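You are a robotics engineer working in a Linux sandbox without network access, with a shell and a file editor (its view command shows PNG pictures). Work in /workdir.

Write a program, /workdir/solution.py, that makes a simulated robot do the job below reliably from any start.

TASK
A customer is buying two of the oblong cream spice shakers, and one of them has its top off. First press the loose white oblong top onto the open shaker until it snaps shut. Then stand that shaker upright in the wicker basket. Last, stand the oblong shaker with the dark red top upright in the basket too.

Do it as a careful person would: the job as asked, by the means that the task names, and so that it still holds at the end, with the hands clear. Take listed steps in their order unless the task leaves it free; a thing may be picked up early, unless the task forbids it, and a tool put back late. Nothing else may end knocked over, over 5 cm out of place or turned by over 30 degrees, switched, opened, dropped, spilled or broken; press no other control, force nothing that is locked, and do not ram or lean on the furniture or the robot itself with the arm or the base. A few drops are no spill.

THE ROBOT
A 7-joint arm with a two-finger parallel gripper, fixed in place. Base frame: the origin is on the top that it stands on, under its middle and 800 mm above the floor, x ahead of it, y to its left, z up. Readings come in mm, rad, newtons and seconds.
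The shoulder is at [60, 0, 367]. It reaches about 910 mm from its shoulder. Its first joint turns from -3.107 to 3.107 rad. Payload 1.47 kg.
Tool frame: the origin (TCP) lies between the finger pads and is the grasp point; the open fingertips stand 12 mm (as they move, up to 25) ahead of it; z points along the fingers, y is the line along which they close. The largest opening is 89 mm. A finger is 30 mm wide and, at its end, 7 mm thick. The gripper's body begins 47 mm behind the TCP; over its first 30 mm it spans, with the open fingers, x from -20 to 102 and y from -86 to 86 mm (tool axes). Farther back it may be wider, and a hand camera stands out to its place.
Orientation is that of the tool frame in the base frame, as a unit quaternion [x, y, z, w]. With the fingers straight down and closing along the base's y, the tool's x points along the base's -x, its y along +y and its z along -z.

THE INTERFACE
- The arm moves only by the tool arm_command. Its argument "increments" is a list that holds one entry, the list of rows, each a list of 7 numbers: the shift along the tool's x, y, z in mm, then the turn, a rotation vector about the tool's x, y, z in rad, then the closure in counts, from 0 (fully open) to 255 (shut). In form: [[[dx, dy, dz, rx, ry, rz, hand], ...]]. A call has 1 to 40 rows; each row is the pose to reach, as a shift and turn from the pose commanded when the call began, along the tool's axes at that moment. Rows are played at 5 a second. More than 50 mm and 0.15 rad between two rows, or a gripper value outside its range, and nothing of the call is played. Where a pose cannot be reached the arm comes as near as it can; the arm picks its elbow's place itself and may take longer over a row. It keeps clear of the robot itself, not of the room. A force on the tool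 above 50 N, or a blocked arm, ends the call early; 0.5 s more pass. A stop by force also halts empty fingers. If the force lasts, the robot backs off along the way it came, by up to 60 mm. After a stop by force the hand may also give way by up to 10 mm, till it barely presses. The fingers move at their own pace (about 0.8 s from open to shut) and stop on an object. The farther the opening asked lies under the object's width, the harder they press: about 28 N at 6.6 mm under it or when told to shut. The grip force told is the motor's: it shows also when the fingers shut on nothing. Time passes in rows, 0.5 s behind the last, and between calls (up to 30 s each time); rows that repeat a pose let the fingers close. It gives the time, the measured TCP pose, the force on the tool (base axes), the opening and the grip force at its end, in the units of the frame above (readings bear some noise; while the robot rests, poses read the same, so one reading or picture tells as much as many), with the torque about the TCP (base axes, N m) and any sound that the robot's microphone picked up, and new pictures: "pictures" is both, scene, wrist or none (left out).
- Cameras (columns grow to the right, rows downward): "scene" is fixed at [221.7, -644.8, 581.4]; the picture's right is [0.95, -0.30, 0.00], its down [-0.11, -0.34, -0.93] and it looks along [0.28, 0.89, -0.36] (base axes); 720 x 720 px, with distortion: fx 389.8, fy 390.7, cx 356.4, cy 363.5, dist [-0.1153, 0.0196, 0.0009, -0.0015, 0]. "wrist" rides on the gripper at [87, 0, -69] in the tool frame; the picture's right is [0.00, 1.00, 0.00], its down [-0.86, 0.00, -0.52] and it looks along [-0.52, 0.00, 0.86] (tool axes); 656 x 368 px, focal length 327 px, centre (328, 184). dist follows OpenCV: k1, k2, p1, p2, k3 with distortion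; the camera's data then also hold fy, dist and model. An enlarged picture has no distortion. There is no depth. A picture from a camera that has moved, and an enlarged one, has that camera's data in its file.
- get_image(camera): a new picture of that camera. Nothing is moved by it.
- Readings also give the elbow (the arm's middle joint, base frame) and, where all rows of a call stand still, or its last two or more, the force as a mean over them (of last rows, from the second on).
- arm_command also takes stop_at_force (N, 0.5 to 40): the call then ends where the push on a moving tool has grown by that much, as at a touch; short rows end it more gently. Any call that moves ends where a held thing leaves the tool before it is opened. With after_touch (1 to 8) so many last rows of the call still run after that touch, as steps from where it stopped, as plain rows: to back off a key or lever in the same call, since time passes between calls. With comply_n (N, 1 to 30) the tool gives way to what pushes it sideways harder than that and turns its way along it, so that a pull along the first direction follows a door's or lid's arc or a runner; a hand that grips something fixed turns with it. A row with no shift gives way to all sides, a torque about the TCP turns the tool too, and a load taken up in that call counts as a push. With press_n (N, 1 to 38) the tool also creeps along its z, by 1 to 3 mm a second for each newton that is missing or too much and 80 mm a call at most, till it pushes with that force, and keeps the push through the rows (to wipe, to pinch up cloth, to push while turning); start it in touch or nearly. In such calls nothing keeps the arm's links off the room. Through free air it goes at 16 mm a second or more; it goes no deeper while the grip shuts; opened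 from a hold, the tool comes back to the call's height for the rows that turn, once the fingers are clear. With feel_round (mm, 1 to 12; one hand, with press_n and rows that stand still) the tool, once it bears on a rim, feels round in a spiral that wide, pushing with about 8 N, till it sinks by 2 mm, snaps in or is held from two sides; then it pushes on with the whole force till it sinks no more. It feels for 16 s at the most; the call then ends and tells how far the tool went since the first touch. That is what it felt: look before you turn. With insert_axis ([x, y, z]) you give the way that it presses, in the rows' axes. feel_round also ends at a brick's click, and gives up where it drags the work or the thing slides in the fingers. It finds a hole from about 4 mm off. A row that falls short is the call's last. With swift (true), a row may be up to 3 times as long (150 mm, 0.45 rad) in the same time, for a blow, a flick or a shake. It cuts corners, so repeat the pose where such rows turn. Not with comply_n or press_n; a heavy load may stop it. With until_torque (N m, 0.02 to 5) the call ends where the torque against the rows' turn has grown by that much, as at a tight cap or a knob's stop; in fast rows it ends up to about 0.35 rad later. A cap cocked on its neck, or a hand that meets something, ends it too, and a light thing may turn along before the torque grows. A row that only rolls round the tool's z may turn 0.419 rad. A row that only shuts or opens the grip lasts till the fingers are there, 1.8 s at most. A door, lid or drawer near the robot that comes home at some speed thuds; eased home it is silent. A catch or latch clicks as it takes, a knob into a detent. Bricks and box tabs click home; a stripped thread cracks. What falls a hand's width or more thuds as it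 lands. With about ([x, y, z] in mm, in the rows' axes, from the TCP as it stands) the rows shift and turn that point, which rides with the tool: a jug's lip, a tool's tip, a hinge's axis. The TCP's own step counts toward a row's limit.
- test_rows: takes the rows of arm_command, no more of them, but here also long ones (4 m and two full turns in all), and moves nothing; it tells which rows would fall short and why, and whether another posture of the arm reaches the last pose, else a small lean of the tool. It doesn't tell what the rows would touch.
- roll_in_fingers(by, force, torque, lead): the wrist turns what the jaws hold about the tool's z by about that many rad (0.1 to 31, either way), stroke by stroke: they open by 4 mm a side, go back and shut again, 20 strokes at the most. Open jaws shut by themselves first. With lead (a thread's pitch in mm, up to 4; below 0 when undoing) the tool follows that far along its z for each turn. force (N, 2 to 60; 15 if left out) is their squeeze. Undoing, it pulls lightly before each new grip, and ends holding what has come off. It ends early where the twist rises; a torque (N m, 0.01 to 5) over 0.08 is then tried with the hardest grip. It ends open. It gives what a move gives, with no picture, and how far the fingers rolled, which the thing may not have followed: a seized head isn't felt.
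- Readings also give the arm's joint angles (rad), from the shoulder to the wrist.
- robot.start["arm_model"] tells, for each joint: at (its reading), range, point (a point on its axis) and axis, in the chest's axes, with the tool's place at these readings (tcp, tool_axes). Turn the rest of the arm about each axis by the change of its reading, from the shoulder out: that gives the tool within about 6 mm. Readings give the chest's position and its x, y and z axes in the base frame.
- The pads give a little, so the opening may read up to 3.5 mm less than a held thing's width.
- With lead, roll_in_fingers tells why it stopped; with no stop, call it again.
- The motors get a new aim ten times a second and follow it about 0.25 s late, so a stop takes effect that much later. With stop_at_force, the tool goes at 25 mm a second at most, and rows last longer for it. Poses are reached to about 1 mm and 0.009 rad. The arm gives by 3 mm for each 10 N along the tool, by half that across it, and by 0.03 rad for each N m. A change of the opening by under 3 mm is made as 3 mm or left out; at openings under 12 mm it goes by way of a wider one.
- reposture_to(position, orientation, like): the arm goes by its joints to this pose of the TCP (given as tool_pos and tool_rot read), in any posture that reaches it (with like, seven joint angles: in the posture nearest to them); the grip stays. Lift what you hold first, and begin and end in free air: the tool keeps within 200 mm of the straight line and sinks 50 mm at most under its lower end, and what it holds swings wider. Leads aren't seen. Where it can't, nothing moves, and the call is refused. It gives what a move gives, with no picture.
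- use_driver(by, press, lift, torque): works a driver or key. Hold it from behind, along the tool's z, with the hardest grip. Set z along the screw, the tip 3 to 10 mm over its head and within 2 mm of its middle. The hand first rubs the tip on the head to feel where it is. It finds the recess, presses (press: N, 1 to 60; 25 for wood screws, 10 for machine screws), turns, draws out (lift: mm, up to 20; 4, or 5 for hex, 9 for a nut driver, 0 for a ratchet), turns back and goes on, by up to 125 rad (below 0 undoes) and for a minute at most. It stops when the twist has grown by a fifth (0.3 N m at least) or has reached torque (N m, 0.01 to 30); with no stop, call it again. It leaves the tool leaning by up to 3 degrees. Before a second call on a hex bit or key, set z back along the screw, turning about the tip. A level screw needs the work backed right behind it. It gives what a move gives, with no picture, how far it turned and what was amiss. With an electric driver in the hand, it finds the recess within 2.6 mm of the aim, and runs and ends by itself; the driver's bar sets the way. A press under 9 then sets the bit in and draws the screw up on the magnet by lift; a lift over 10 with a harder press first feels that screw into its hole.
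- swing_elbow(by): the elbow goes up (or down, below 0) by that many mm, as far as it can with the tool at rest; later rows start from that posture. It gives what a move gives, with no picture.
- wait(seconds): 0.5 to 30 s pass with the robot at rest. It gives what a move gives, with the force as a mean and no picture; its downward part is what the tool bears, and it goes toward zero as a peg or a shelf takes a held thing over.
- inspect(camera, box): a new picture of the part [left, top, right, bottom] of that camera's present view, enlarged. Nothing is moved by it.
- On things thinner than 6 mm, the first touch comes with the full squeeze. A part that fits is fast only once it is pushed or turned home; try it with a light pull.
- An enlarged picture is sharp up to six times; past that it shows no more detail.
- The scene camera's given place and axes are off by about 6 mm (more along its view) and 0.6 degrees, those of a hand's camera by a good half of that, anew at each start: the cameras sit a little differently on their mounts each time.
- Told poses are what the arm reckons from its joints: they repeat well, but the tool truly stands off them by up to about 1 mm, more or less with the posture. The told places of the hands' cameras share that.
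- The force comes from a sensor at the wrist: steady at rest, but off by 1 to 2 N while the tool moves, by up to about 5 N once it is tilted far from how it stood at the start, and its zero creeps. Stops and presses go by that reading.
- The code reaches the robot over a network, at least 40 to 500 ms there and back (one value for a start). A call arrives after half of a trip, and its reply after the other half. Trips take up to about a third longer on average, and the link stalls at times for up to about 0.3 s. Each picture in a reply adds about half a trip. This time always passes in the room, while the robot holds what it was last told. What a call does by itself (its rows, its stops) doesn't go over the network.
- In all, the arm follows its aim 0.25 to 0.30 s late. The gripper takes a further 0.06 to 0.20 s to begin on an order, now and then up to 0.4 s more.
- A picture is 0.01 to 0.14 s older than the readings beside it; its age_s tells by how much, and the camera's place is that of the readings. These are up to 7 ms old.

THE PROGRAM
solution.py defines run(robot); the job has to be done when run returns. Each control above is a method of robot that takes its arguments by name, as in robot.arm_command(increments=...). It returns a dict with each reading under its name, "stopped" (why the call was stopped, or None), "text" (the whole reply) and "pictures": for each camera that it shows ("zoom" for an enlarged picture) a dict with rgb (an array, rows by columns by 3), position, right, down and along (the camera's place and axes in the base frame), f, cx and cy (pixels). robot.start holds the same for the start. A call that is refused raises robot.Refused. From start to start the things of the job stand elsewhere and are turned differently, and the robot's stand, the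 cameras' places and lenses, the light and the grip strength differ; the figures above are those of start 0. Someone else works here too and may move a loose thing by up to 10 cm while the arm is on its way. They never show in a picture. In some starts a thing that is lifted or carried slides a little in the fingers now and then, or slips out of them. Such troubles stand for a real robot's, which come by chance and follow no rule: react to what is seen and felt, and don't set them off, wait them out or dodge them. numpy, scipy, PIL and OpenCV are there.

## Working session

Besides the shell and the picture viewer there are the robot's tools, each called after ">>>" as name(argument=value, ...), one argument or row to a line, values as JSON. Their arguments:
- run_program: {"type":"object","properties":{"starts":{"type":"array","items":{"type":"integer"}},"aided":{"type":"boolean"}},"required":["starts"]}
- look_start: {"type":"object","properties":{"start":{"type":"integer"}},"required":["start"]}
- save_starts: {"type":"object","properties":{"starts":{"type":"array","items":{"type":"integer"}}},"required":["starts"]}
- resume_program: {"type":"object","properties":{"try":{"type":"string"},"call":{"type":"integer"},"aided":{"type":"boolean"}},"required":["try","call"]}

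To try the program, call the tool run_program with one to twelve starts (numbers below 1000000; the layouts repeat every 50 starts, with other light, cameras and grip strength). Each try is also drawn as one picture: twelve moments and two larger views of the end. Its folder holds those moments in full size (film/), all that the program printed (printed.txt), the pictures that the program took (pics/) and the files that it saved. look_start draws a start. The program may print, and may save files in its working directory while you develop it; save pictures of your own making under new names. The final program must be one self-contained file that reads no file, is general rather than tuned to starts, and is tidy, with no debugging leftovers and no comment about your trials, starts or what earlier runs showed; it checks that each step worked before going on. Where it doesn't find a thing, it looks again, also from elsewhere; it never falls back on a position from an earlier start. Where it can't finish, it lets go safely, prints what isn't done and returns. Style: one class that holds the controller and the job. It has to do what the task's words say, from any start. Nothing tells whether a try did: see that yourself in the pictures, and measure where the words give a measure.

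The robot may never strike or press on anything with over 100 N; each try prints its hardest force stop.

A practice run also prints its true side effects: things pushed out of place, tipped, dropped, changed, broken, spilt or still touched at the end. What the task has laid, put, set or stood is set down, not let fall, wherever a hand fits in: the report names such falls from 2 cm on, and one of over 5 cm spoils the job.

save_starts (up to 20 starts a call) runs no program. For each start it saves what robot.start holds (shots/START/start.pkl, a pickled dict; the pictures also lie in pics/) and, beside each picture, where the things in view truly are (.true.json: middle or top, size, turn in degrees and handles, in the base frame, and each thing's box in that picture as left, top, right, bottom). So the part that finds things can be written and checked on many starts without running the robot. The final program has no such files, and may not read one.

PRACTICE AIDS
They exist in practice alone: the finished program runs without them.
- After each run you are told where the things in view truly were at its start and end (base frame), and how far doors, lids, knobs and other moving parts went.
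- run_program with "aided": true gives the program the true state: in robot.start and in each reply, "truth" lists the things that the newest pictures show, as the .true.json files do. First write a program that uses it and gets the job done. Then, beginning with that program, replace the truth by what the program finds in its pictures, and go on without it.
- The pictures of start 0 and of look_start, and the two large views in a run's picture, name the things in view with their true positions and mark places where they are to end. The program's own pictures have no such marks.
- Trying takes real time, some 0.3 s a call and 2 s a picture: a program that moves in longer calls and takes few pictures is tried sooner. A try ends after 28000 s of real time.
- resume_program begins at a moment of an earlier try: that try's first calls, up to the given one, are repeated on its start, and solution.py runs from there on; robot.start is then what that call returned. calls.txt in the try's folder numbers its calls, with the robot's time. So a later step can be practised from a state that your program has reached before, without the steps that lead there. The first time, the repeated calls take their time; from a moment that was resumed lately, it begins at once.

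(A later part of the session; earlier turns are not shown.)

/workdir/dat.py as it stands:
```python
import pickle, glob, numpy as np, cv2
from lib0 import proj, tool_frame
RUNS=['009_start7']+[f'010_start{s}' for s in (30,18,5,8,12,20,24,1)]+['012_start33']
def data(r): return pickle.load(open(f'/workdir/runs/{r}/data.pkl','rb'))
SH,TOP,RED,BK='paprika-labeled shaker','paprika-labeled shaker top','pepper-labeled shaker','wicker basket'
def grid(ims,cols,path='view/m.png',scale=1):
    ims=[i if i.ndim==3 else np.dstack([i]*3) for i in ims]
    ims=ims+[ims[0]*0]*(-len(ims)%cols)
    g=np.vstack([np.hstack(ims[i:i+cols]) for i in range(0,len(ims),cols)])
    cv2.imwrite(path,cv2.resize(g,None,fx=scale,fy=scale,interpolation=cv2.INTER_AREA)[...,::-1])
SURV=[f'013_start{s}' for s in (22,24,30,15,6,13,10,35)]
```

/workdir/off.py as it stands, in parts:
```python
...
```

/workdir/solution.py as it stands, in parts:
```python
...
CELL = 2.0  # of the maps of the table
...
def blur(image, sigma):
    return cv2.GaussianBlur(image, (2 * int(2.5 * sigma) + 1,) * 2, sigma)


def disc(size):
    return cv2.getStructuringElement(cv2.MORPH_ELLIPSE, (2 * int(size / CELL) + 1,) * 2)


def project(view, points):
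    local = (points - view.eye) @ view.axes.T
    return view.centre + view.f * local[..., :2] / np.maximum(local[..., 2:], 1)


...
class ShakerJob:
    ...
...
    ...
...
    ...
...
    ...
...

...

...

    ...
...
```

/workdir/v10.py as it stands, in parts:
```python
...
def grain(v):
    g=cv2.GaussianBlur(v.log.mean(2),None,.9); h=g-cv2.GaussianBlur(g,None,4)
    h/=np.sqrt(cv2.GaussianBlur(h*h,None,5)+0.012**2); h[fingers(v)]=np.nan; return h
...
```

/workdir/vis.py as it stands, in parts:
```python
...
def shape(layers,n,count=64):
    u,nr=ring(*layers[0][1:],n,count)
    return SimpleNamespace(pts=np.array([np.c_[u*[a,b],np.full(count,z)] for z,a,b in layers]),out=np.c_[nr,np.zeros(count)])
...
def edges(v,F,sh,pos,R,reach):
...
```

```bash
            print('Could not withdraw:', trouble)
        print('Not done: ' + '; '.join(text for text, _ in steps) if steps else 'Done.')

    def attempt(self, step):
        """Try a step; after any trouble put down what is held, look the table over and try again."""
        troubled = False
        for _ in range(ATTEMPTS):
            try:
                if troubled or self.heights is None:
                    self.let_go()
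                    self.survey()
                step()
                return True
            except (RuntimeError, self.robot.Refused) as trouble:
                print('Trouble:', trouble)
                troubled = True
        return False

    def close_shaker(self):
        if self.snapped:
            return
        if 'white' not in self.things:
            self.locate('top')
            self.locate('open')
            if not self.ready_for_top():
                self.bring_near('open')
            self.take_top()
            self.seat_top()
        self.press_top()

    def ready_for_top(self):
        """Whether the open shaker can be worked on from straight above and leaves room to fetch the top."""
        shaker = self.things['open']
        if self.room_from_above('open', shaker[None, :3], shaker[3], self.obstacles('open'))[0] < 0:
            return False
        grasp = self.choose_grasp('top')
        return grasp.room > 5 and (grasp.square or self.choose_site(grasp).room > 0)

    def bring_near(self, kind):
        """Move a thing to a free place that the hand can reach from straight above."""
        shun = []
        if kind == 'open':
            shun = [self.things['top'], self.choose_site(self.choose_grasp('top'), without='open').place]
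        self.pick(kind)
        self.put_down(self.choose_site(self.held, shun))
        self.locate(kind)

    def take_top(self):
        """Take the top across its width, where it can't swing in the fingers."""
        for _ in range(3):
            if self.choose_grasp('top').square:
                break
            self.bring_near('top')
        if not self.pick('top').square:
            raise RuntimeError('no square hold on the white top')

    def seat_top(self):
        """Lower the held top onto the rim until it sinks into its seat; a higher touch means that it missed."""
        for nudges in (((0, 0), (0, 0)), ((0, 0), (0, 0.9), (0, -0.9)), ((1.8, 0), (-1.8, 0)), ((0, 1.7), (0, -1.7))):
            seat = self.aim_top()
            self.move(np.r_[seat[:2], self.pose[2], seat[3:]])
            for along, across in nudges:
                goal = seat + np.r_[spin(seat[3]) @ [along, across, 0], 0, 0]
                self.settle(goal + 12 * RISE)
                self.move(self.pose - (self.pose[2] - seat[2] + 3) * RISE, step=1.5, touch=3)
                if self.pose[2] < seat[2] + 3:
                    self.things['white'] = self.things.pop('open')
                    self.release()
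                    del self.things['top']
                    return
                self.move(self.pose + 6 * RISE)
        raise RuntimeError('the top does not sink onto the rim')

    def aim_top(self):
        """Measure the rim and the held top in one picture. Returns the hand's pose that joins them."""
        rim, grasp = self.things['open'], self.held
        for _ in range(3):
            heading = bearing(rim) + wrap(rim[3] - bearing(rim), np.pi)
            seat = np.r_[rim[:3] + SEAT * UP - tool_axes(heading, grasp.lean) @ grasp.offset, heading, grasp.lean]
            back = np.r_[spin(heading) @ [-48, 0, 58], 0, 0]
            self.travel(seat + back)
            view = self.look(mask_load=False)
            top, top_quality = fit('top', [view], np.r_[self.tcp + self.tool @ grasp.offset, heading + grasp.yaw])
            found, rim_quality = fit('open', [view], rim)
            if min(top_quality, rim_quality) < 0.55:
                raise RuntimeError('the rim or the held top is not where it should be')
            moved = np.linalg.norm(found[:2] - rim[:2])
            rim = self.things['open'] = found
            grasp.offset, grasp.yaw = (top[:3] - self.tcp) @ self.tool, wrap(top[3] - self.pose[3], np.pi)
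            if moved < 5:
                break
        turn = wrap(rim[3] - top[3], np.pi)
        return np.r_[rim[:3] + SEAT * UP + spin(turn) @ (self.tcp - top[:3]), self.pose[3] + turn, grasp.lean]

    def press_top(self):
        """Press on the middle of the seated top with the shut fingertips, harder and harder, until it snaps."""
        shaker = self.things['white']
        heading = bearing(shaker) + wrap(shaker[3] - bearing(shaker), np.pi)
        self.travel([shaker[0], shaker[1], 150, heading, 0])
        shaker = self.confirm('white', self.look())
        on_top = np.r_[shaker[:2], SEAT + 15 + fingertip(0), heading, 0]
        self.grip(0)
        self.settle(on_top + 14 * RISE)
        self.move(on_top - 5 * RISE, step=2, touch=3)
        if abs(self.pose[2] - on_top[2]) < 3.2:
            for force in (14, 22, 30, 38, 38):
                if not self.snapped:
                    self.command([[0] * 6 + [self.closure]] * 6, press_n=force, comply_n=2)
        self.move(self.pose + 50 * RISE, step=10, exact=False)
        self.grip(FULL_OPENING)
        if not self.snapped:
            self.things['top'] = self.confirm('white', self.look()) + [0, 0, SEAT, 0]
            self.things['open'] = self.things.pop('white')
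            self.bring_near('top')
            raise RuntimeError('the top did not snap shut')

    def stand_in_basket(self, kind):
        self.locate('basket')
        self.locate(kind)
        if not self.in_basket(kind):
            self.pick(kind)
            self.put_down(self.site_in_basket())
            self.locate('basket')
            self.locate(kind)
            if not self.in_basket(kind):
                raise RuntimeError(f'the {SHAPES[kind].name} does not stand in the basket')

    def in_basket(self, kind):
        basket = self.things['basket']
        along, across, _ = (self.things[kind] - basket)[:3] @ spin(basket[3])
        return np.hypot(along / 100, across / 80) < 1

    def site_in_basket(self):
        """Carry the held shaker over a free half of the basket, and see that the basket is still there."""
        grasp = self.held
        for _ in range(3):
            basket = self.things['basket']
            halves = [basket[:3] + side * spin(basket[3])[:, 0] + BASKET_FLOOR * UP for side in (-42, 42)]
            other = self.things.get('red' if grasp.kind == 'white' else 'white', SHOULDER)
            place = max(halves, key=lambda half: np.linalg.norm(half[:2] - other[:2]))
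            heading = bearing(place) + wrap(basket[3] + np.pi / 2 - grasp.yaw - bearing(place), np.pi)
            pose = np.r_[place - tool_axes(heading, grasp.lean) @ grasp.offset, heading, grasp.lean]
            self.travel(pose + 95 * RISE)
            found, quality = fit('basket', [self.look()], basket)
            if quality > 0.45 and np.linalg.norm(found[:2] - basket[:2]) < 10:
                return Record(place=place, pose=pose, enclosed=True)
            self.move(drawn_in(pose + 240 * RISE + np.r_[spin(heading) @ [70, 0, 0], 0, 0]))
            rating, self.things['basket'] = self.search('basket', [self.look()])[0]
            if rating < 0.2:
                del self.things['basket']
                break
        raise RuntimeError('the basket is not where it was')

    # ------------------------------------------------------------ handling

    def pick(self, kind):
        """Grip a thing, after a last look at it from just in front of the grasp."""
        for _ in range(3):
            grasp, planned = self.choose_grasp(kind), self.things[kind]
            along = np.r_[tool_axes(*grasp.pose[3:])[:, 2], 0, 0]
            self.travel(drawn_in(grasp.pose - 75 * along))
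            change = self.confirm(kind, self.look()) - planned
            if np.linalg.norm(change[:2]) < 4 and abs(change[3]) < 0.1:
                break
        else:
            raise RuntimeError(f'the {SHAPES[kind].name} does not stay in place')
        goal = grasp.pose + [change[0], change[1], 0, change[3], 0]
        self.grip(grasp.opening)
        self.settle(goal - 30 * along, 1.0)
        blocked = self.move(goal, step=5, touch=6)
        if not blocked:
            self.settle(goal, 0.7)
            self.grip(grasp.width - 12)
        if blocked or not -5 < self.width - grasp.width < 7:
            self.grip(grasp.opening)
            self.move(self.pose - 50 * along, step=15, exact=False)
            raise RuntimeError(f'missed the {SHAPES[kind].name}')
        grasp.offset = (self.things[kind][:3] - self.tcp) @ self.tool
        self.held = grasp
        return grasp

    def put_down(self, site):
        """Carry the held thing to the site, lower it until it bears, and let go."""
        if site.enclosed:
            self.move(site.pose + 22 * RISE, step=15)
        else:
            self.travel(site.pose + 14 * RISE)
        if not self.move(site.pose - 7 * RISE, step=2, touch=3):
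            self.move(site.pose + 22 * RISE)
            cv2.circle(self.free, tuple(map(int, self.cells(site.place)[::-1])), int(30 / CELL), 0, -1)
            raise RuntimeError('found nothing to set the load on')
        self.things[self.held.kind] = np.r_[site.place, self.pose[3] + self.held.yaw]
        self.release()

    def release(self):
        opening, self.held = min(self.held.width + 15, FULL_OPENING), None
        self.grip(opening)
        self.move(self.pose - np.r_[22 * self.tool[:, 2], 0, 0], step=8, exact=False)
        self.move(drawn_in(self.pose + 55 * RISE), step=25, exact=False)
        self.grip(FULL_OPENING)

    def let_go(self):
        """Set down whatever is held and take the open hand up, clear of everything."""
        if self.held:
            self.put_down(self.choose_site(self.held))
        if self.pose[2] < 200:
            self.move(drawn_in(self.pose + (210 - self.pose[2]) * RISE), step=25, exact=False)
        self.grip(FULL_OPENING)

    # ------------------------------------------------------------ planning

    def obstacles(self, *without):
        """Heights on the table, a little widened, with the job's things where they now stand."""
        heights = self.heights.copy()
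        for kind, pose in self.things.items():
            if kind not in without:
                layer = np.zeros_like(heights)
                self.paint(layer, kind, pose, 1, pose[2] + max(SHAPES[kind].layers)[0] + 3 * (kind == 'basket'))
                heights = np.maximum(heights, layer)
        return cv2.dilate(heights, disc(6))

    def clearance(self, heights, places, points):
        """For each place, how far the points, shifted there, stay above whatever stands on the table."""
        points = points[points[:, 2] + places[:, 2].min() < heights.max() + 40]
        shifted = places[:, None] + points
        below = heights[self.cells(shifted)]
        return np.where(below > 0, shifted[..., 2] - below, 40).min(1, initial=40)

    def grasp_pose(self, kind, place, heading, lean, width, depth=0):
        """Where the TCP goes: the open shaker's rim lies depth down the pads; tops are taken by their skirts."""
        axes = tool_axes(heading, lean)
        if kind == 'open':
            return place + 59 * UP - depth * axes[:, 2] - 0.6 * max(depth - 4, 0) * axes[:, 0]
        lowest = 1.5 if kind == 'top' else 47
        return place + (lowest + fingertip(width) * np.cos(lean) + 15 * np.sin(lean)) * UP

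    def choose_grasp(self, kind):
        """The most upright grasp within reach that keeps the hand off the thing's neighbours."""
        if kind not in self.things:
            raise RuntimeError(f'the {SHAPES[kind].name} is not in sight')
        pose = self.things[kind]
        heights = self.obstacles(kind, 'open' if pose[2] >= SEAT else None)
        _, length, width = SHAPES[kind].layers[0]
        sides = [(0, 2 * width), (np.pi / 2, 2 * length)] if kind in ('open', 'top') else [(0, 2 * width)]
        skews = {'open': (0, 0.15, -0.15, 0.3, -0.3), 'top': (0, 0.15, -0.15)}.get(kind, (0,))
        options = []
        for side, size, flip, skew in ((*s, f, k) for s in sides for f in (0, np.pi) for k in skews):
            heading, opening = wrap(pose[3] + side + flip + skew), min(size + 24, FULL_OPENING)
            hand = hand_points(opening)
            for lean in np.radians(np.arange(0, 58, 2.5)):
                for depth in (3, 7, 11, 15) if kind == 'open' else (0,):
                    tcp = self.grasp_pose(kind, pose[:3], heading, lean, size, depth)
                    if not reachable(tcp, heading, lean):
                        continue
                    axes = tool_axes(heading, lean)
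                    room = self.clearance(heights, tcp - np.outer([0, 30, 60], axes[:, 2]), hand @ axes.T).min()
                    square = side == 0 and skew == 0 and lean < 0.1 and room > 0
                    cost = (lean + 0.13 * side + 3 * abs(skew) + depth / 25 + 0.05 * abs(wrap(heading - bearing(tcp)))
                            + 0.06 * max(12 - room, 0) - 2 * (square and kind == 'top'))
                    options.append(Record(kind=kind, pose=np.r_[tcp, heading, lean], lean=lean, width=size, room=room,
                                          opening=opening, offset=(pose[:3] - tcp) @ axes, yaw=side, square=square,
                                          cost=cost))
        if not options:
            raise RuntimeError(f'the {SHAPES[kind].name} is out of reach')
        return min(options, key=lambda option: option.cost)

    def room_from_above(self, kind, places, yaw, heights):
        """The clearance of an upright grip across the thing's width, with some reach to spare."""
        best = np.full(len(places), -100.0)
        for heading in (yaw, yaw + np.pi):
            tcps = self.grasp_pose('top' if kind == 'top' else 'white', places, heading, 0, 47)
            usable = reachable(tcps, heading, 0) & (radius(tcps) < 704) & (np.cos(heading - bearing(tcps)) > -0.05)
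            room = self.clearance(heights, tcps, hand_points(77) @ tool_axes(heading, 0).T)
            best = np.maximum(best, np.where(usable, room, -100))
        return best

    def choose_site(self, grasp, shun=(), without=None):
        """A free place on the table where the hand can set the thing down and then take it from above."""
        kind, heights = grasp.kind, self.obstacles(grasp.kind, without)
        free = (self.free > 0) & (heights == 0)
        elbow_room = distance_transform_edt(free) * CELL
        places = np.argwhere(((elbow_room > 24) & (self.inland > 48))[::4, ::4]) * 4 * CELL + self.origin
        places = np.c_[places, np.zeros(len(places))][(radius(places) > 270) & (radius(places) < 704)]
        if not len(places):
            raise RuntimeError('no free place on the table')
        cells = self.cells(places)
        base_cost = (np.linalg.norm(places[:, :2] - grasp.pose[:2], axis=1) / 300 + 2 * self.stains[cells]
                     + np.maximum(75 - self.inland[cells], 0) / 50 + np.maximum(55 - elbow_room[cells], 0) / 40)
        for point in shun:
            base_cost += np.maximum(135 - np.linalg.norm(places[:, :2] - point[:2], axis=1), 0) / 15
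        hand = hand_points(min(grasp.width + 17, FULL_OPENING))
        sites = []
        for heading in np.arange(24) * np.pi / 12:
            axes, yaw = tool_axes(heading, grasp.lean), heading + grasp.yaw
            tcps = places - axes @ grasp.offset
            usable = np.flatnonzero(
                reachable(tcps, heading, grasp.lean) & (radius(tcps - 200 * axes[:, 2]) > 230)
                & free[self.cells(places[:, None] + footprint(kind, 2) @ spin(yaw).T)].all(1))
            if not len(usable):
                continue
            room = np.minimum(self.clearance(heights, tcps[usable], hand @ axes.T),
                              self.room_from_above(kind, places[usable], yaw, heights))
            cost = base_cost[usable] + 0.25 * np.maximum(10 - room, 0) + 0.15 * abs(wrap(heading - grasp.pose[3]))
            sites += [Record(place=places[usable[k]], pose=np.r_[tcps[usable[k]], heading, grasp.lean], room=room[k],
                             cost=cost[k], enclosed=False) for k in np.argsort(cost)[:2]]
        if not sites:
            raise RuntimeError('no free place on the table')
        sites.sort(key=lambda site: site.cost)
        return min(sites[:12], key=lambda site: site.cost + self.level(grasp.pose, site.pose, grasp, heights) / 120)

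    def level(self, start, goal, load, heights):
        """The lowest height of the TCP at which the hand and its load pass from start to goal."""
        points = hand_points(load.width if load else FULL_OPENING)
        lowest = 150
        if load:
            bottom = np.vstack([footprint(load.kind, 6), footprint(load.kind, -10)]) @ spin(load.yaw).T
            points = np.vstack([points, load.offset + bottom @ tool_axes(0, load.lean)])
            lowest = 14 - (tool_axes(0, load.lean) @ load.offset)[2]
        for pose in path(start, goal, 12):
            placed = points @ tool_axes(*pose[3:]).T + [pose[0], pose[1], 0]
            below = heights[self.cells(placed)]
            lowest = np.max(below + (14 if load else 35) - placed[:, 2], where=below > 0, initial=lowest)
        return min(lowest, SURVEY_HEIGHT)

    # ------------------------------------------------------------ seeing

    def look(self, mask_load=True):
        """A picture from the resting hand, with the fingers and the load blanked out."""
        picture = self.command([[0] * 6 + [self.closure]] * 2, pictures='wrist')['pictures']['wrist']
        view = Record(picture=picture, tcp=self.tcp, tool=self.tool, cues=cues(picture['rgb']))
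        self.place_camera(view)
        half, tip = self.width / 2, fingertip(self.width)
        finger = np.array([(x, half + y, z) for x in (-16, 16)
                           for y, z in ((-0.7, tip + 1), (9, tip + 1), (-0.7, -45), (32, -45))])
        solids = [finger, finger * [1, -1, 1]]
        if self.held and mask_load:
            ring = footprint(self.held.kind, 4) @ spin(self.held.yaw).T
            solids.append(self.held.offset + np.vstack([ring, ring + 70 * UP]) @ tool_axes(0, self.held.lean))
        hidden = np.zeros(picture['rgb'].shape[:2], np.uint8)
        for solid in solids:
            outline = cv2.convexHull(project(view, self.tcp + solid @ self.tool.T).astype(np.int32))
            cv2.fillConvexPoly(hidden, outline, 1)
        if not self.mount.known:
            hidden = cv2.dilate(hidden, np.ones((31, 31), np.uint8))
        for cue in view.cues.values():
            cue[hidden > 0] = np.nan
        return view

    def place_camera(self, view):
        """Give a view the camera's place, corrected for how the camera sits on its mount."""
        picture = view.picture
        turn = Rotation.from_rotvec(view.tool @ self.mount.turn).as_matrix()
        view.eye = np.array(picture['position']) + view.tool @ self.mount.shift
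        view.axes = np.array([picture['right'], picture['down'], picture['along']]) @ turn.T
        view.f = picture['f'] * self.mount.zoom
        view.centre = np.array([picture['cx'], picture['cy']]) - 0.5

    def calibrate(self, views):
        """Find the camera's shift from the finger pads, and its turn from how the views of the table match."""
        def mismatch(change):
            self.mount.turn, self.mount.zoom = change[:3] * 0.005, 1 + change[3] * 0.005
            for view in views:
                self.place_camera(view)
            agreement, pairs = self.agreement(views, 0, coarse=2)
            return -agreement.sum() / max(pairs.sum(), 1) + 0.0005 * change @ change

        grey = np.mean([np.log(view.picture['rgb'].astype(np.float32) + 6).mean(2) for view in views], 0)
        change = np.zeros(4)
        self.match_pads(views, grey, 1.0, 14)
        for size in (1.0, 0.3):
            change = minimize(mismatch, change, method='Nelder-Mead', options={
                'initial_simplex': change + size * np.eye(5, 4, -1), 'xatol': 0.05, 'fatol': 1e-3}).x
            mismatch(change)
            self.match_pads(views, grey, 0.4, 7)
        self.match_pads(views, grey, 0.1, 6)
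        self.mount.known = True

    def match_pads(self, views, grey, step, count):
        """Shift the camera, on a grid, to where the open pads' tips and back edges lie on the edges seen."""
        camera = Record(eye=np.mean([(view.eye - view.tcp) @ view.tool for view in views], 0), f=views[0].f,
                        axes=np.mean([view.axes @ view.tool for view in views], 0), centre=views[0].centre)
        edge = [((x, y, 11), (0, 0, 1)) for y in (-44.45, 44.45) for x in np.linspace(-11, 11, 14)]
        edge += [((-14.2, y, z), (-1, 0, 0)) for y in (-44.45, 44.45) for z in np.linspace(-11, 8, 14)]
        points, outward = np.array(edge).transpose(1, 0, 2)
        grid = np.arange(-count, count + 1) * step
        shifts = np.stack(np.meshgrid(grid, grid, grid), -1).reshape(-1, 3)
        gap, grey = max(2 * step, 0.8), blur(grey, max(1.2 * step, 0.8))
        outside, inside = (sample(grey, project(camera, points + s * outward - shifts[:, None])) for s in (gap, -gap))
        self.mount.shift = self.mount.shift + shifts[np.nan_to_num(np.tanh((outside - inside) / 0.8)).mean(1).argmax()]
        for view in views:
            self.place_camera(view)

    def survey(self):
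        """Look the table over from above, farther and farther to the sides until all things are well in view."""
        self.grip(FULL_OPENING)
        if self.heights is None:
            self.move(self.pose + (410 - self.pose[2]) * RISE, exact=False, keep_tool=True)
            self.reposture([420, 0, 400, 0, LOOK_DOWN])
        views, waiting = [], sorted(self.columns)
        while waiting:
            for angle in waiting:
                for reach in sorted((320, 530, 730), reverse=bool(radius(self.pose) > 520)):
                    self.travel(np.r_[(SHOULDER + reach * spin(angle)[:, 0])[:2], SURVEY_HEIGHT, angle, LOOK_DOWN])
                    views.append(self.look())
            eyes = np.array([view.eye[:2] for view in views])
            self.origin = eyes.min(0) - 400
            self.size = ((eyes.max(0) + 400 - self.origin) / CELL).astype(int)
            self.heights = None
            if not self.mount.known:
                self.calibrate(views)
            complete = self.find_things(views)
            low, high = min(self.columns), max(self.columns)
            beyond = [(bearing(p) + 100 / radius(p) < low, bearing(p) - 100 / radius(p) > high)
                      for p in self.things.values()]
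            right, left = np.any(beyond + [(False, False)], 0)
            if not (complete or right or left) and not (self.things and high - low > 1.3):
                right = left = True
            waiting = [a for a, wanted in ((low - SURVEY_STEP, right), (high + SURVEY_STEP, left))
                       if wanted and abs(a) < 2.2]
            self.columns += waiting
        self.map_table(views)

    def find_things(self, views):
        """Search the views for the things that the job still needs. Returns whether all were found."""
        self.things, self.runners_up = {}, {}

        def find(kind):
            rated = [(rating, pose) for rating, pose in self.search(kind, views) if all(
                other == 'basket' or np.linalg.norm((pose - taken)[:2]) > 35 for other, taken in self.things.items())]
            self.runners_up[kind] = [pose for rating, pose in rated if rating > 0.6 * SHAPES[kind].sure]
            if rated and rated[0][0] > SHAPES[kind].sure:
                self.things[kind] = self.runners_up[kind].pop(0)
            return kind in self.things

        found = [find('basket'), find('red')]
        if self.snapped:
            return all(found + [find('white')])
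        parts = [find('open'), find('top')]
        return all(found + [all(parts) or not any(parts) and find('white')])

    def search(self, kind, views):
        """The likeliest poses of a thing with their ratings, best first.

        At the thing's own height it shows in every view, so there the least of its cue keeps its shape.
        """
        shape = SHAPES[kind]
        _, length, width = shape.layers[0]
        least = np.mean([np.fmin.reduce([self.flatten(view, shape.cue, z) for view in views]) for z in shape.levels], 0)
        soft = 2.0 if kind == 'basket' else 0.9
        slope = np.nan_to_num(np.dstack(np.gradient(blur(least, soft))))
        slope = (slope / np.sqrt((slope ** 2).sum(2, keepdims=True) + (0.055 / soft) ** 2)).astype(np.float32)
        rings = [(length, width, -1)] + ([(*shape.hollow, 1)] if shape.hollow else [])
        half, yaws, scores = int(1.2 * length / CELL), np.arange(18) * np.pi / 18, []
        for yaw in yaws:
            kernel = np.zeros((2 * half + 1, 2 * half + 1, 2), np.float32)
            for a, b, sign in rings:
                points, normals = (part @ spin(yaw)[:2].T for part in oblong(a, b, shape.power, 96))
                np.add.at(kernel, tuple(np.round(points / CELL).astype(int).T + half), sign * normals / 96 / len(rings))
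            scores.append(sum(cv2.filter2D(slope[..., k], -1, kernel[..., k]) for k in (0, 1)))
        best, turns, rated = np.max(scores, 0), np.argmax(scores, 0), []
        for _ in range(5):
            cell = np.unravel_index(best.argmax(), best.shape)
            pose = np.r_[self.origin + CELL * np.array(cell), 0, yaws[turns[cell]]]
            pose[2] = self.ground(pose) if kind != 'basket' else 0
            pose, quality = fit(kind, views, pose, (6, 4, 2.5))
            rated.append((best[cell] * quality, pose))
            cv2.circle(best, (int(cell[1]), int(cell[0])), int(0.7 * length / CELL), 0, -1)
        return sorted(rated, key=lambda pair: -pair[0])

    def ground(self, pose):
        """The height of what a thing stands on at this place."""
        basket = self.things.get('basket')
        return BASKET_FLOOR if basket is not None and np.linalg.norm((pose - basket)[:2]) < 90 else 0.0

    def locate(self, kind):
        """Measure a thing from above; if it isn't there, try the next likeliest places."""
        places = ([self.things.pop(kind)] if kind in self.things else []) + self.runners_up.pop(kind, [])[:2]
        for pose in places:
            self.things[kind] = pose
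            distance = 400 if kind == 'basket' else 265
            for lean in (LOOK_DOWN, 0.7, 0.85, 1.0):
                axes = tool_axes(bearing(pose), lean)
                eye = pose[:3] + distance * (UP - np.tan(lean - LOOK_DOWN) * spin(bearing(pose))[:, 0])
                if reachable(eye - axes @ CAMERA, bearing(pose), lean):
                    break
            post = np.r_[eye - axes @ CAMERA, bearing(pose), lean]
            post[:3] += max(270 - radius(post), 0) * spin(bearing(pose))[:, 0]
            self.travel(drawn_in(post))
            self.things[kind], quality = fit(kind, [self.look()], pose, (12, 8, 4, 2))
            if quality > (0.5 if kind == 'basket' else 0.65):
                return
            del self.things[kind]
        raise RuntimeError(f'the {SHAPES[kind].name} is not in sight')

    def confirm(self, kind, view):
        pose, quality = fit(kind, [view], self.things[kind])
        if quality < 0.55:
            raise RuntimeError(f'the {SHAPES[kind].name} is not where it was')
        self.things[kind] = pose
        return pose

    # ------------------------------------------------------------ the map of the table

    def cells(self, points):
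        index = np.clip(np.round((points[..., :2] - self.origin) / CELL).astype(int), 0, self.size - 1)
        return index[..., 0], index[..., 1]

    def paint(self, image, kind, pose, margin, value):
        rows, columns = self.cells(pose[:3] + footprint(kind, margin) @ spin(pose[3]).T)
        cv2.fillPoly(image, [np.c_[columns, rows].astype(np.int32)], float(value))

    def flatten(self, view, cue, height, coarse=1):
        """A view's cue, laid onto the map at a height; NaN where it isn't seen."""
        lens = np.array([[view.f, 0, view.centre[0]], [0, view.f, view.centre[1]], [0, 0, 1]])
        plane = np.c_[[0, CELL * coarse, 0], [CELL * coarse, 0, 0], np.r_[self.origin, height] - view.eye]
        return cv2.warpPerspective(view.cues[cue], lens @ view.axes @ plane, tuple(map(int, self.size[::-1] // coarse)),
                                   flags=cv2.INTER_LINEAR | cv2.WARP_INVERSE_MAP, borderValue=np.nan)

    def agreement(self, views, height, coarse=1):
        """For each cell, the products of the views' grain summed over all pairs of views, and their number."""
        total = squares = count = 0
        for view in views:
            grain = self.flatten(view, 'grain', height, coarse)
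            seen = np.isfinite(grain)
            grain[~seen] = 0
            total, squares, count = total + grain, squares + grain ** 2, count + seen.astype(np.float32)
        return total ** 2 - squares, count * (count - 1)

    def map_table(self, views):
        """Map where the table is bare and how high the other things are: there the views' grain agrees."""
        best, heights = np.zeros(self.size, np.float32), np.zeros(self.size, np.float32)
        for height in np.r_[0:100:6, 104:290:10]:
            agreement, pairs = self.agreement(views, height)
            score = blur(agreement, 3.3) / (blur(pairs, 3.3) + 2) + 0.06 * (height == 0)
            heights[score > best] = height
            best = np.maximum(best, score)
        bare = cv2.morphologyEx(np.uint8((best > 0.3) & (heights <= 6)), cv2.MORPH_OPEN, disc(4))
        solid = cv2.morphologyEx(np.uint8((best > 0.3) & (heights > 6)), cv2.MORPH_OPEN, disc(4))
        for kind, pose in self.things.items():
            self.paint(solid, kind, pose, 16, 0)
            self.paint(bare, kind, pose, 16, kind != 'basket')
        bare = cv2.morphologyEx(bare, cv2.MORPH_CLOSE, disc(22)) & ~solid
        _, labels, stats, _ = cv2.connectedComponentsWithStats(bare)
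        self.free = bare & np.uint8(stats[labels, cv2.CC_STAT_AREA] > 5000 / CELL ** 2)
        table = np.zeros_like(bare)
        if self.free.any():
            cv2.fillConvexPoly(table, cv2.convexHull(cv2.findNonZero(self.free)), 1)
        self.inland = distance_transform_edt(table) * CELL

        # Plain surfaces show no grain: they take the height of the nearest edges.
        heights = cv2.medianBlur(heights, 5) * solid
        nearest = distance_transform_edt(1 - (bare | solid), return_distances=False, return_indices=True)
        guess = np.maximum(heights[tuple(nearest)], cv2.dilate(heights, disc(16)))
        self.heights = np.where(bare | solid, heights, guess)
        for kind, pose in self.things.items():
            self.paint(self.heights, kind, pose, 12, 0)

        # Flat things such as coins show by their colour alone.
        self.stains = np.zeros(self.size, np.float32)
        for cue in ('pale', 'red'):
            colours = np.array([self.flatten(view, cue, 0) for view in views])
            usual = np.nanmedian(colours[:, self.free > 0]) if self.free.any() else 0
            stain = np.nan_to_num(np.fmin.reduce(np.abs(colours - usual)))
            for kind, pose in self.things.items():
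                self.paint(stain, kind, pose, 16, 0)
            self.stains += cv2.dilate(np.maximum(blur(stain, 2) - 0.2, 0), disc(40))

    # ------------------------------------------------------------ moving

    def read(self, reply):
        self.tcp = np.array(reply['tool_pos'], float)
        self.tool = Rotation.from_quat(reply['tool_rot']).as_matrix()
        heading = np.arctan2(self.tool[0, 1], -self.tool[1, 1])
        self.pose = np.r_[self.tcp, heading, np.arctan2(self.tool[:, 2] @ spin(heading)[:, 0], -self.tool[2, 2])]
        self.width, self.joints = reply['gripper_width'], reply['joint angles']
        heard = [line for line in reply['text'].splitlines() if line.startswith('heard')]
        self.snapped = self.snapped or any('snap' in line for line in heard)
        if self.held and (self.width < self.held.width - 7 or 'left the tool' in (reply['stopped'] or '')):
            lost, self.held = self.held, None
            raise RuntimeError(f'the {SHAPES[lost.kind].name} slipped out of the fingers')
        return reply

    def command(self, rows, **options):
        return self.read(self.robot.arm_command(increments=[rows], **options))

    def grip(self, opening):
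        closure = float(255 * (1 - opening / FULL_OPENING))
        if abs(closure - self.closure) > 1:
            self.closure = closure
            self.command([[0] * 6 + [closure]] * 3)

    def move(self, goal, step=40, touch=None, exact=True, keep_tool=False):
        """Go to a pose. With touch, stop at a push of that many newtons, and return whether there was one."""
        poses = path(self.pose, goal, step)
        for first in range(0, len(poses), 40):
            rows = []
            for pose in poses[first:first + 40]:
                turn = np.eye(3) if keep_tool else self.tool.T @ tool_axes(*pose[3:])
                rows.append([*map(float, (pose[:3] - self.tcp) @ self.tool),
                             *map(float, Rotation.from_matrix(turn).as_rotvec()), self.closure])
            stopped = self.command(rows, **({'stop_at_force': touch} if touch else {}))['stopped']
            if stopped and touch:
                return True
            if stopped:
                raise RuntimeError(f'the arm was stopped: {stopped}')
        if exact and not self.is_at(goal):
            raise RuntimeError('the arm fell short of its goal')
        return False

    def is_at(self, goal):
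        return np.linalg.norm(self.tcp - goal[:3]) < 7 and abs(wrap(self.pose[3] - goal[3])) < 0.08

    def settle(self, goal, tolerance=0.3):
        """Go to a pose and correct what is left of the error."""
        for _ in range(5):
            if np.linalg.norm(self.tcp - goal[:3]) < tolerance and abs(wrap(self.pose[3] - goal[3])) < 0.01:
                break
            self.move(goal, step=15)

    def travel(self, goal):
        """Go up as far as need be, across, and down to a pose."""
        goal = np.array(goal, float)
        level = max(self.pose[2], goal[2])
        if self.heights is not None and np.linalg.norm(goal[:2] - self.pose[:2]) + 100 * abs(
                wrap(goal[3] - self.pose[3])) > 12:
            heights = self.obstacles(self.held and self.held.kind)
            level = max(level, self.level(self.pose, goal, self.held, heights))
        step = 25 if self.held else 40
        if level > self.pose[2] + 3:
            self.move(drawn_in(self.pose + (level - self.pose[2]) * RISE), step, exact=False)
        above = drawn_in(goal + (level - goal[2]) * RISE)
        self.move(above, step, exact=False)
        twisted = abs(self.joints[2]) > 1.0 and abs(wrap(self.joints[0] - bearing(self.tcp))) > 0.8
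        if twisted or not self.is_at(above):
            self.move(drawn_in(self.pose + max(230 - self.pose[2], 0) * RISE), step, exact=False)
            self.reposture(drawn_in(above + max(230 - above[2], 0) * RISE))
        if np.linalg.norm(self.tcp - goal[:3]) > 3:
            self.move(goal, step)

    def reposture(self, goal):
        """Go to a pose in free air by the joints, ending with the elbow up and the arm untwisted."""
        goal = np.array(goal, float)
        like = [bearing(goal), -0.4, 0, 2.5, 0, 0.6, wrap(bearing(goal) - goal[3])]
        turn = Rotation.from_matrix(tool_axes(*goal[3:])).as_quat()
        self.read(self.robot.reposture_to(position=goal[:3].tolist(), orientation=turn.tolist(),
                                          like=[float(angle) for angle in like]))


def run(robot):
    ShakerJob(robot).run()
E
cat > off.py <<'E'
import importlib, numpy as np, pickle, cv2, time
import solution as S
from dat import *
from scipy.spatial.transform import Rotation
class Fake:
    Refused=KeyError
    def __init__(s,d): s.d=d; s.start=s.arm_command()
    def arm_command(s,**k):
        d=s.d; return dict(tool_pos=d['p'],tool_rot=Rotation.from_matrix(d['R']).as_quat(),gripper_width=d['w'],text='',stopped=None,pictures={'wrist':d['pic']},**{'joint angles':[0]*7})
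def view(j,d,**k): j.robot.d=d; return j.look(**k)
def surveyed(r):
    D=data(r); j=S.ShakerJob(Fake(D[0])); V=[view(j,d) for d in D if d['tag']=='survey']
    eyes=np.array([v.eye[:2] for v in V]); j.origin=eyes.min(0)-400; j.size=((eyes.max(0)+400-j.origin)/S.CELL).astype(int)
    j.calibrate(V); return j,V,D
def draw(j,extra=()):
    H=j.obstacles(); im=cv2.applyColorMap(np.clip(H*2,0,255).astype(np.uint8),cv2.COLORMAP_TURBO)[...,::-1].copy()
    im[H==0]=255; m=(H==0)&(j.free>0); im[m]=(np.array([200,200,200])-np.clip(j.stains[m,None]*300,0,120)*[0,1,1])-40*(j.inland[m,None]<48)
    for kind,pose,col in extra:
        r,c=j.cells(pose[:3]+S.footprint(kind,0)@S.spin(pose[3]).T); cv2.polylines(im,[np.c_[c,r].astype(np.int32)],True,col,2)
    c=np.mean([p[:2] for p in j.things.values()],0); r0,c0=j.cells(c+[20,90])
    return cv2.getRectSubPix(im,(480,480),(float(c0),float(r0)))[::-1,::-1]
E
cat > t1.py <<'E'
from off import *
ims=[]
for r in SURV:
    t0=time.time(); j,V,D=surveyed(r); t1=time.time(); ok=j.find_things(V); t2=time.time(); j.map_table(V); t3=time.time()
    s=f"{r[9:]} {j.mount.shift.round(1)} {np.degrees(j.mount.turn).round(2)} {j.mount.zoom:.3f} {ok}"
    for k,n in (('open',SH),('top',TOP),('red',RED),('basket',BK)):
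        t=D[-1]['truth'][n]; o=j.search(k,V); s+=f" | {o[0][0]:.2f}/{o[1][0]:.2f} e{np.linalg.norm(o[0][1][:2]-t['centre'][:2]):.1f}"
    print(s); t4=time.time()
    ex=[]; rdy=j.ready_for_top()
    if not rdy:
        g=j.choose_grasp('open'); st=j.choose_site(g,[j.things['top'],j.choose_site(j.choose_grasp('top'),without='open').place])
        print('    open',g.pose.round(2),g.width,round(g.room),'->',st.pose.round(1),round(st.room),round(st.cost,2),round(j.level(g.pose,st.pose,g,j.obstacles('open'))-g.pose[2]))
        ex.append(('open',j.things['open'],(255,0,255))); j.things['open']=np.r_[st.place,st.pose[3]+g.yaw]
    g=j.choose_grasp('top'); st=j.choose_site(g)
    print('    top',g.pose.round(2),g.width,round(g.room),'->',st.pose.round(1),round(st.room),round(st.cost,2),round(j.level(g.pose,st.pose,g,j.obstacles('top'))-g.pose[2]),np.round([t1-t0,t2-t1,t3-t2,time.time()-t4]))
    ex.append(('top',np.r_[st.place,st.pose[3]+g.yaw],(0,0,0))); ims.append(draw(j,ex))
grid(ims,4)
E
python3 -c "
import numpy as np; np.set_printoptions(suppress=True); exec(open('t1.py').read())"
```

```text
22 [-4.2  1.  -6.1] [ 0.48 -0.44  0.17] 1.004 True | 0.72/0.12 e0.8 | 0.91/0.41 e1.2 | 0.97/0.28 e1.0 | 0.59/0.14 e4.1
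    open [ 852.56 -112.92   65.17    0.61    0.65] 39.2 10 -> [406.6  51.9  65.2   0.5   0.7] 15 1.58 96
    top [841.16  19.9   23.49  -0.     0.79] 78 -25 -> [375.3 -87.1  23.5   0.8   0.8] 40 2.04 101 [1. 3. 1. 2.]
24 [ 1.2 -2.3  2.6] [-0.17 -0.21  0.  ] 1.003 True | 0.68/0.20 e0.6 | 0.91/0.32 e0.4 | 0.98/0.29 e0.4 | 0.65/0.17 e3.1
    open [825.68 237.86  61.72   0.51   0.44] 39.2 40 -> [506.2 175.1  61.7   0.5   0.4] 40 1.11 38
    top [839.81  19.6   21.76  -0.     0.35] 78 7 -> [755.3  71.7  21.8   5.    0.3] 12 0.98 86 [1. 3. 1. 3.]
30 [-4.  -0.5  5.8] [-0.07  0.35  0.74] 0.989 True | 0.64/0.12 e3.8 | 0.85/0.33 e2.8 | 0.89/0.27 e1.3 | 0.56/0.11 e2.5
    open [746.01 478.18  60.83   0.14   0.92] 64.2 33 -> [653.6 304.3  60.8   5.5   0.9] 40 1.26 14
    top [651.78 464.86  20.46   0.78   0.22] 78 40 -> [615.3 430.6  20.5   0.8   0.2] 12 0.17 14 [2. 4. 1. 2.]
15 [ 1.2  3.  -1. ] [-0.34  0.07 -0.12] 0.999 True | 0.71/0.17 e0.8 | 0.92/0.33 e0.4 | 0.97/0.28 e0.2 | 0.65/0.09 e2.8
    open [ 879.77 -112.97   61.38    0.16    0.65] 39.2 40 -> [ 666.5 -241.4   61.4    0.5    0.7] 32 1.32 29
    top [ 789.82 -130.32   19.96   -0.      0.17] 78 40 -> [ 748.1 -128.5   20.     0.     0.2] 12 0.27 14 [1. 2. 1. 3.]
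6 [-0.3  0.3  6.8] [ 0.53  0.27 -0.45] 1.001 True | 0.57/0.23 e0.4 | 0.88/0.34 e0.5 | 0.95/0.29 e0.5 | 0.69/0.11 e3.3
    open [797.45 131.16  61.95   0.54   0.17] 64.2 19 -> [507.3 160.7  62.    0.5   0.2] 35 1.0 32
    top [840.07  20.47  21.76  -0.     0.35] 78 40 -> [755.8  41.   21.8   0.    0.3] 30 0.29 14 [1. 3. 1. 3.]
13 [ 1.9  3.3 -1. ] [ 0.06 -0.04  0.25] 1.001 True | 0.66/0.17 e0.2 | 0.86/0.35 e0.3 | 0.98/0.31 e0.8 | 0.60/0.18 e2.7
    open [802.34 155.17  61.86   1.     0.31] 39.2 20 -> [499.9 169.2  61.9   1.    0.3] 31 1.01 32
    top [839.87  20.3   21.76   0.     0.35] 78 40 -> [ 740.4 -110.    21.8    1.6    0.3] 12 1.31 14 [1. 2. 1. 2.]
10 [1.6 3.4 3.9] [0.02 0.16 0.38] 1.001 True | 0.76/0.19 e0.2 | 0.93/0.35 e0.3 | 0.98/0.29 e0.1 | 0.64/0.10 e2.9
    open [682.07  27.15  62.     1.01   0.  ] 39.2 40 -> [668.4 -71.2  62.    1.    0. ] 40 0.34 14
    top [840.03  20.25  23.49  -0.     0.79] 78 40 -> [756.4  48.8  23.5   0.    0.8] 17 0.29 14 [1. 3. 1. 2.]
35 [-0.3 -0.6 -3.4] [-0.03  0.02 -0.29] 1.000 True | 0.61/0.20 e0.3 | 0.92/0.36 e0.4 | 0.96/0.28 e0.3 | 0.63/0.16 e3.2
    open [ 879.26 -107.79   61.3    -0.49    0.7 ] 64.2 40 -> [ 747.  -102.8   61.3    5.8    0.7] 26 0.83 14
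    top [840.    20.42  21.76   0.     0.35] 78 40 -> [756.7  32.2  21.8   0.    0.3] 40 0.28 14 [1. 2. 1. 2.]
```

View /workdir/view/m.png

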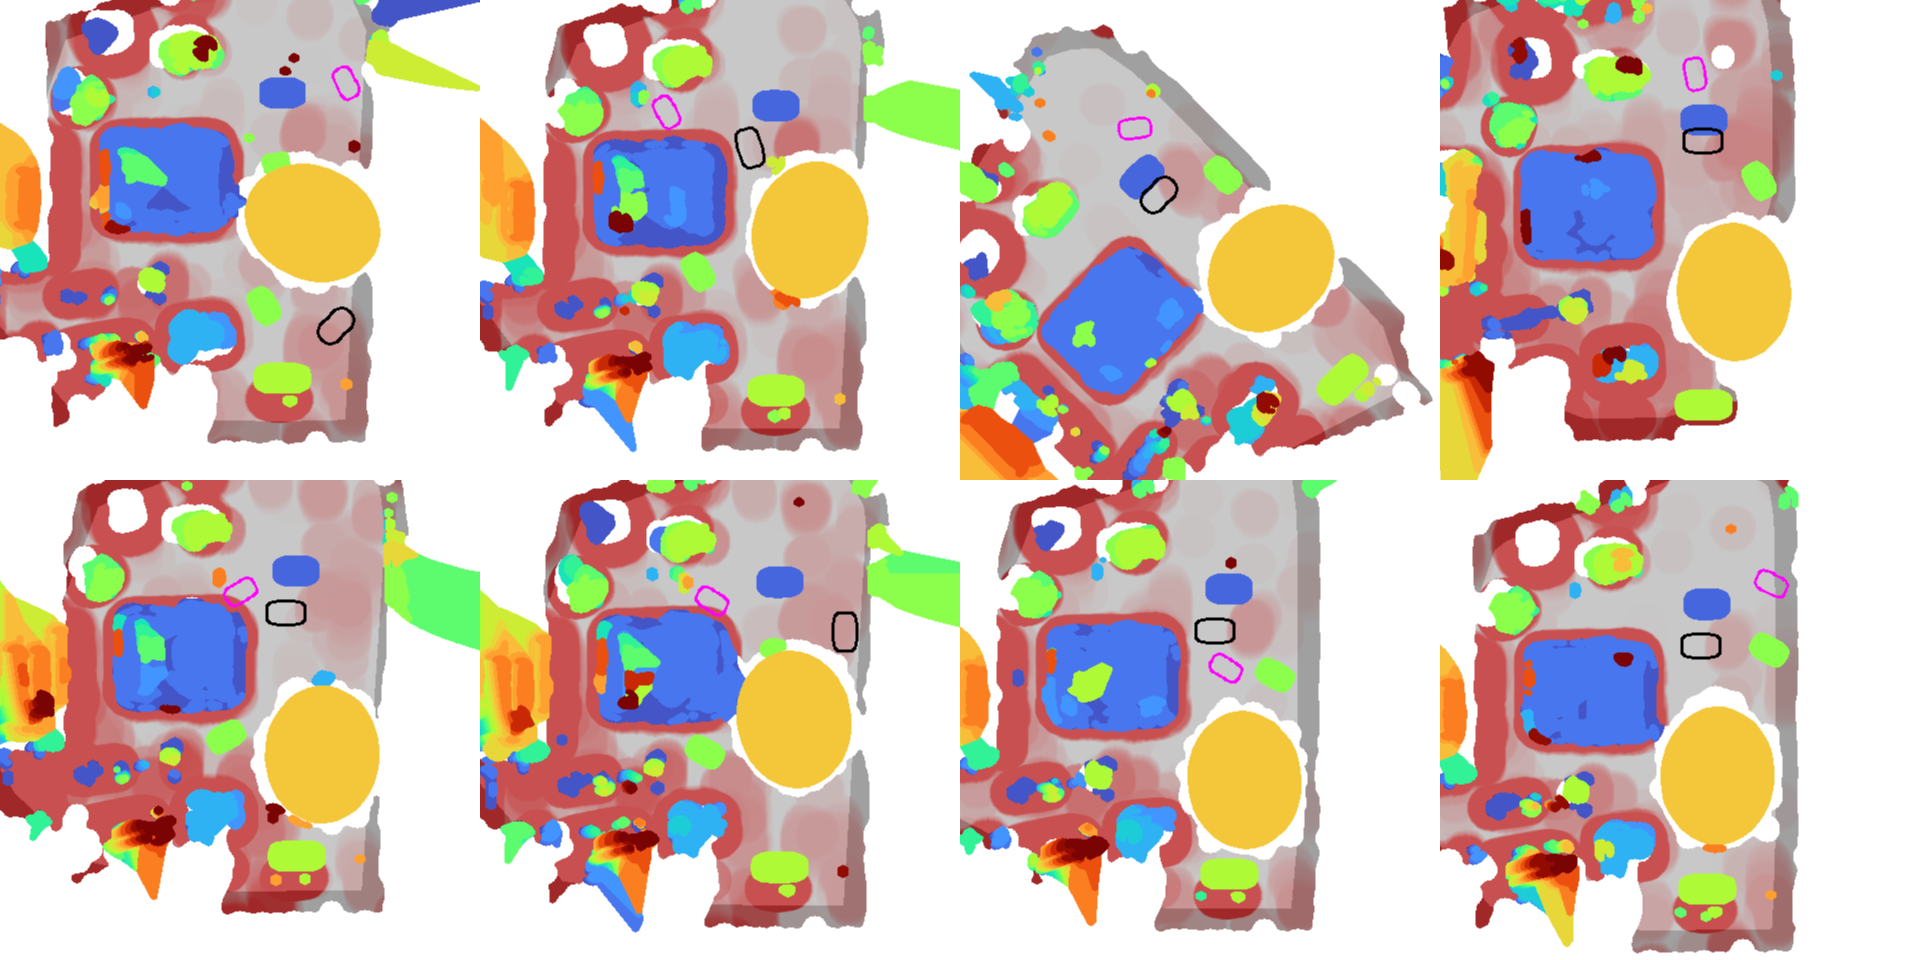

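```bash
cd /workdir; cat > ed.py <<'E'
import re
def rep(a,b,f='/workdir/solution.py'):
    s=open(f).read(); assert s.count(a)==1,(s.count(a),a); open(f,'w').write(s.replace(a,b))
def meth(name,new,f='/workdir/solution.py'):
    """replace a whole method (or function) by new text"""
    s=open(f).read()
    m=re.search(r'^( *)def '+name+r'\(.*?(?=^\1def |^ *# -----|^def |^class |\Z)',s,re.S|re.M); assert m,name
    tail=re.search(r'\n*\Z',m.group(0)).group(0)
    open(f,'w').write(s[:m.start()]+(new.strip('\n')+tail if new else '')+s[m.end():])
E
python3 - <<'E'
from ed import *
meth('map_table','''
    def sweep(self, views):
        """For each cell, the height at which the views' grain agrees best, and how well; 0 if that is by chance."""
        levels = np.r_[0:100:6, 104:290:10].astype(np.float32)
        scores = np.array([blur(agreement, 3.3) / (blur(pairs, 3.3) + 2)
                           for agreement, pairs in (self.agreement(views, level) for level in levels)])
        scores[0] += 0.06
        heights, best = levels[scores.argmax(0)], scores.max(0)
        raised = (best > 0.3) & (heights > 6)
        points = np.c_[self.origin + CELL * np.argwhere(raised), heights[raised]]
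        votes = np.zeros(len(points))
        for view in views:
            pixels = project(view, points)
            in_view = ((pixels > 0) & (pixels < view.picture['rgb'].shape[1::-1])).all(1)
            stretch = (view.eye[2] - levels[:, None]) / (view.eye[2] - points[:, 2])
            rays = self.cells(view.eye + (points - view.eye) * stretch[..., None])
            rival = scores[(np.arange(len(levels))[:, None], *rays)].max(0)
            votes += in_view * np.sign(best[raised] + 0.08 - rival)
        best[raised] *= votes > 0
        return heights, best

    def map_table(self, views):
        """Map where the table is bare and how high the other things on it are."""
        heights, score = self.sweep(views)
        bare = cv2.morphologyEx(np.uint8((score > 0.3) & (heights <= 6)), cv2.MORPH_OPEN, disc(4))
        solid = cv2.morphologyEx(np.uint8((score > 0.3) & (heights > 6)), cv2.MORPH_OPEN, disc(2))
        for kind, pose in self.things.items():
            self.paint(solid, kind, pose, 16, 0)
            self.paint(bare, kind, pose, 16, kind != 'basket')
        _, labels, stats, _ = cv2.connectedComponentsWithStats(solid)
        solid &= stats[labels, cv2.CC_STAT_AREA] > 160 / CELL ** 2
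        bare = cv2.morphologyEx(bare, cv2.MORPH_CLOSE, disc(22)) & ~solid
        _, labels, stats, _ = cv2.connectedComponentsWithStats(bare)
        self.free = bare & (stats[labels, cv2.CC_STAT_AREA] > 5000 / CELL ** 2)
        table = np.zeros_like(bare)
        if self.free.any():
            cv2.fillConvexPoly(table, cv2.convexHull(cv2.findNonZero(self.free)), 1)
        self.inland = distance_transform_edt(table) * CELL

        # Plain surfaces show no grain: they take the height of the nearest edges.
        heights = cv2.medianBlur(heights, 5) * solid
        gap, nearest = distance_transform_edt(1 - (bare | solid), return_indices=True)
        guess = np.maximum(heights[tuple(nearest)] * (gap * CELL < 70), cv2.dilate(heights, disc(16)))
        self.heights = np.where(bare | solid, heights, guess)

        # Flat things such as coins have sharp edges in all directions, the wood only along its grain.
        layers = np.array([self.flatten(view, 'dark', 0) for view in views])
        mosaic = np.nansum(layers, 0) / np.maximum(np.isfinite(layers).sum(0), 1)
        self.litter = np.sqrt(np.maximum(cv2.cornerMinEigenVal(mosaic.astype(np.float32), 11), 0))
        for kind, pose in self.things.items():
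            self.paint(self.heights, kind, pose, 12, 0)
            self.paint(self.litter, kind, pose, 24, 0)
''')
E
cat > t2.py <<'E'
from off import *
ims=[];im2=[]
for r in SURV:
    j,V,D=surveyed(r); ok=j.find_things(V); j.map_table(V); j.stains=j.litter*0
    ims.append(draw(j)); c=np.mean([p[:2] for p in j.things.values()],0); r0,c0=j.cells(c+[20,90])
    im2.append(cv2.getRectSubPix(np.clip(j.litter*6000,0,255).astype(np.uint8)*((j.free>0)&(j.obstacles()==0)),(480,480),(float(c0),float(r0)))[::-1,::-1])
grid(ims+im2[:4],4,scale=.85)
E
python3 t2.py
```

```text
(no output)
```

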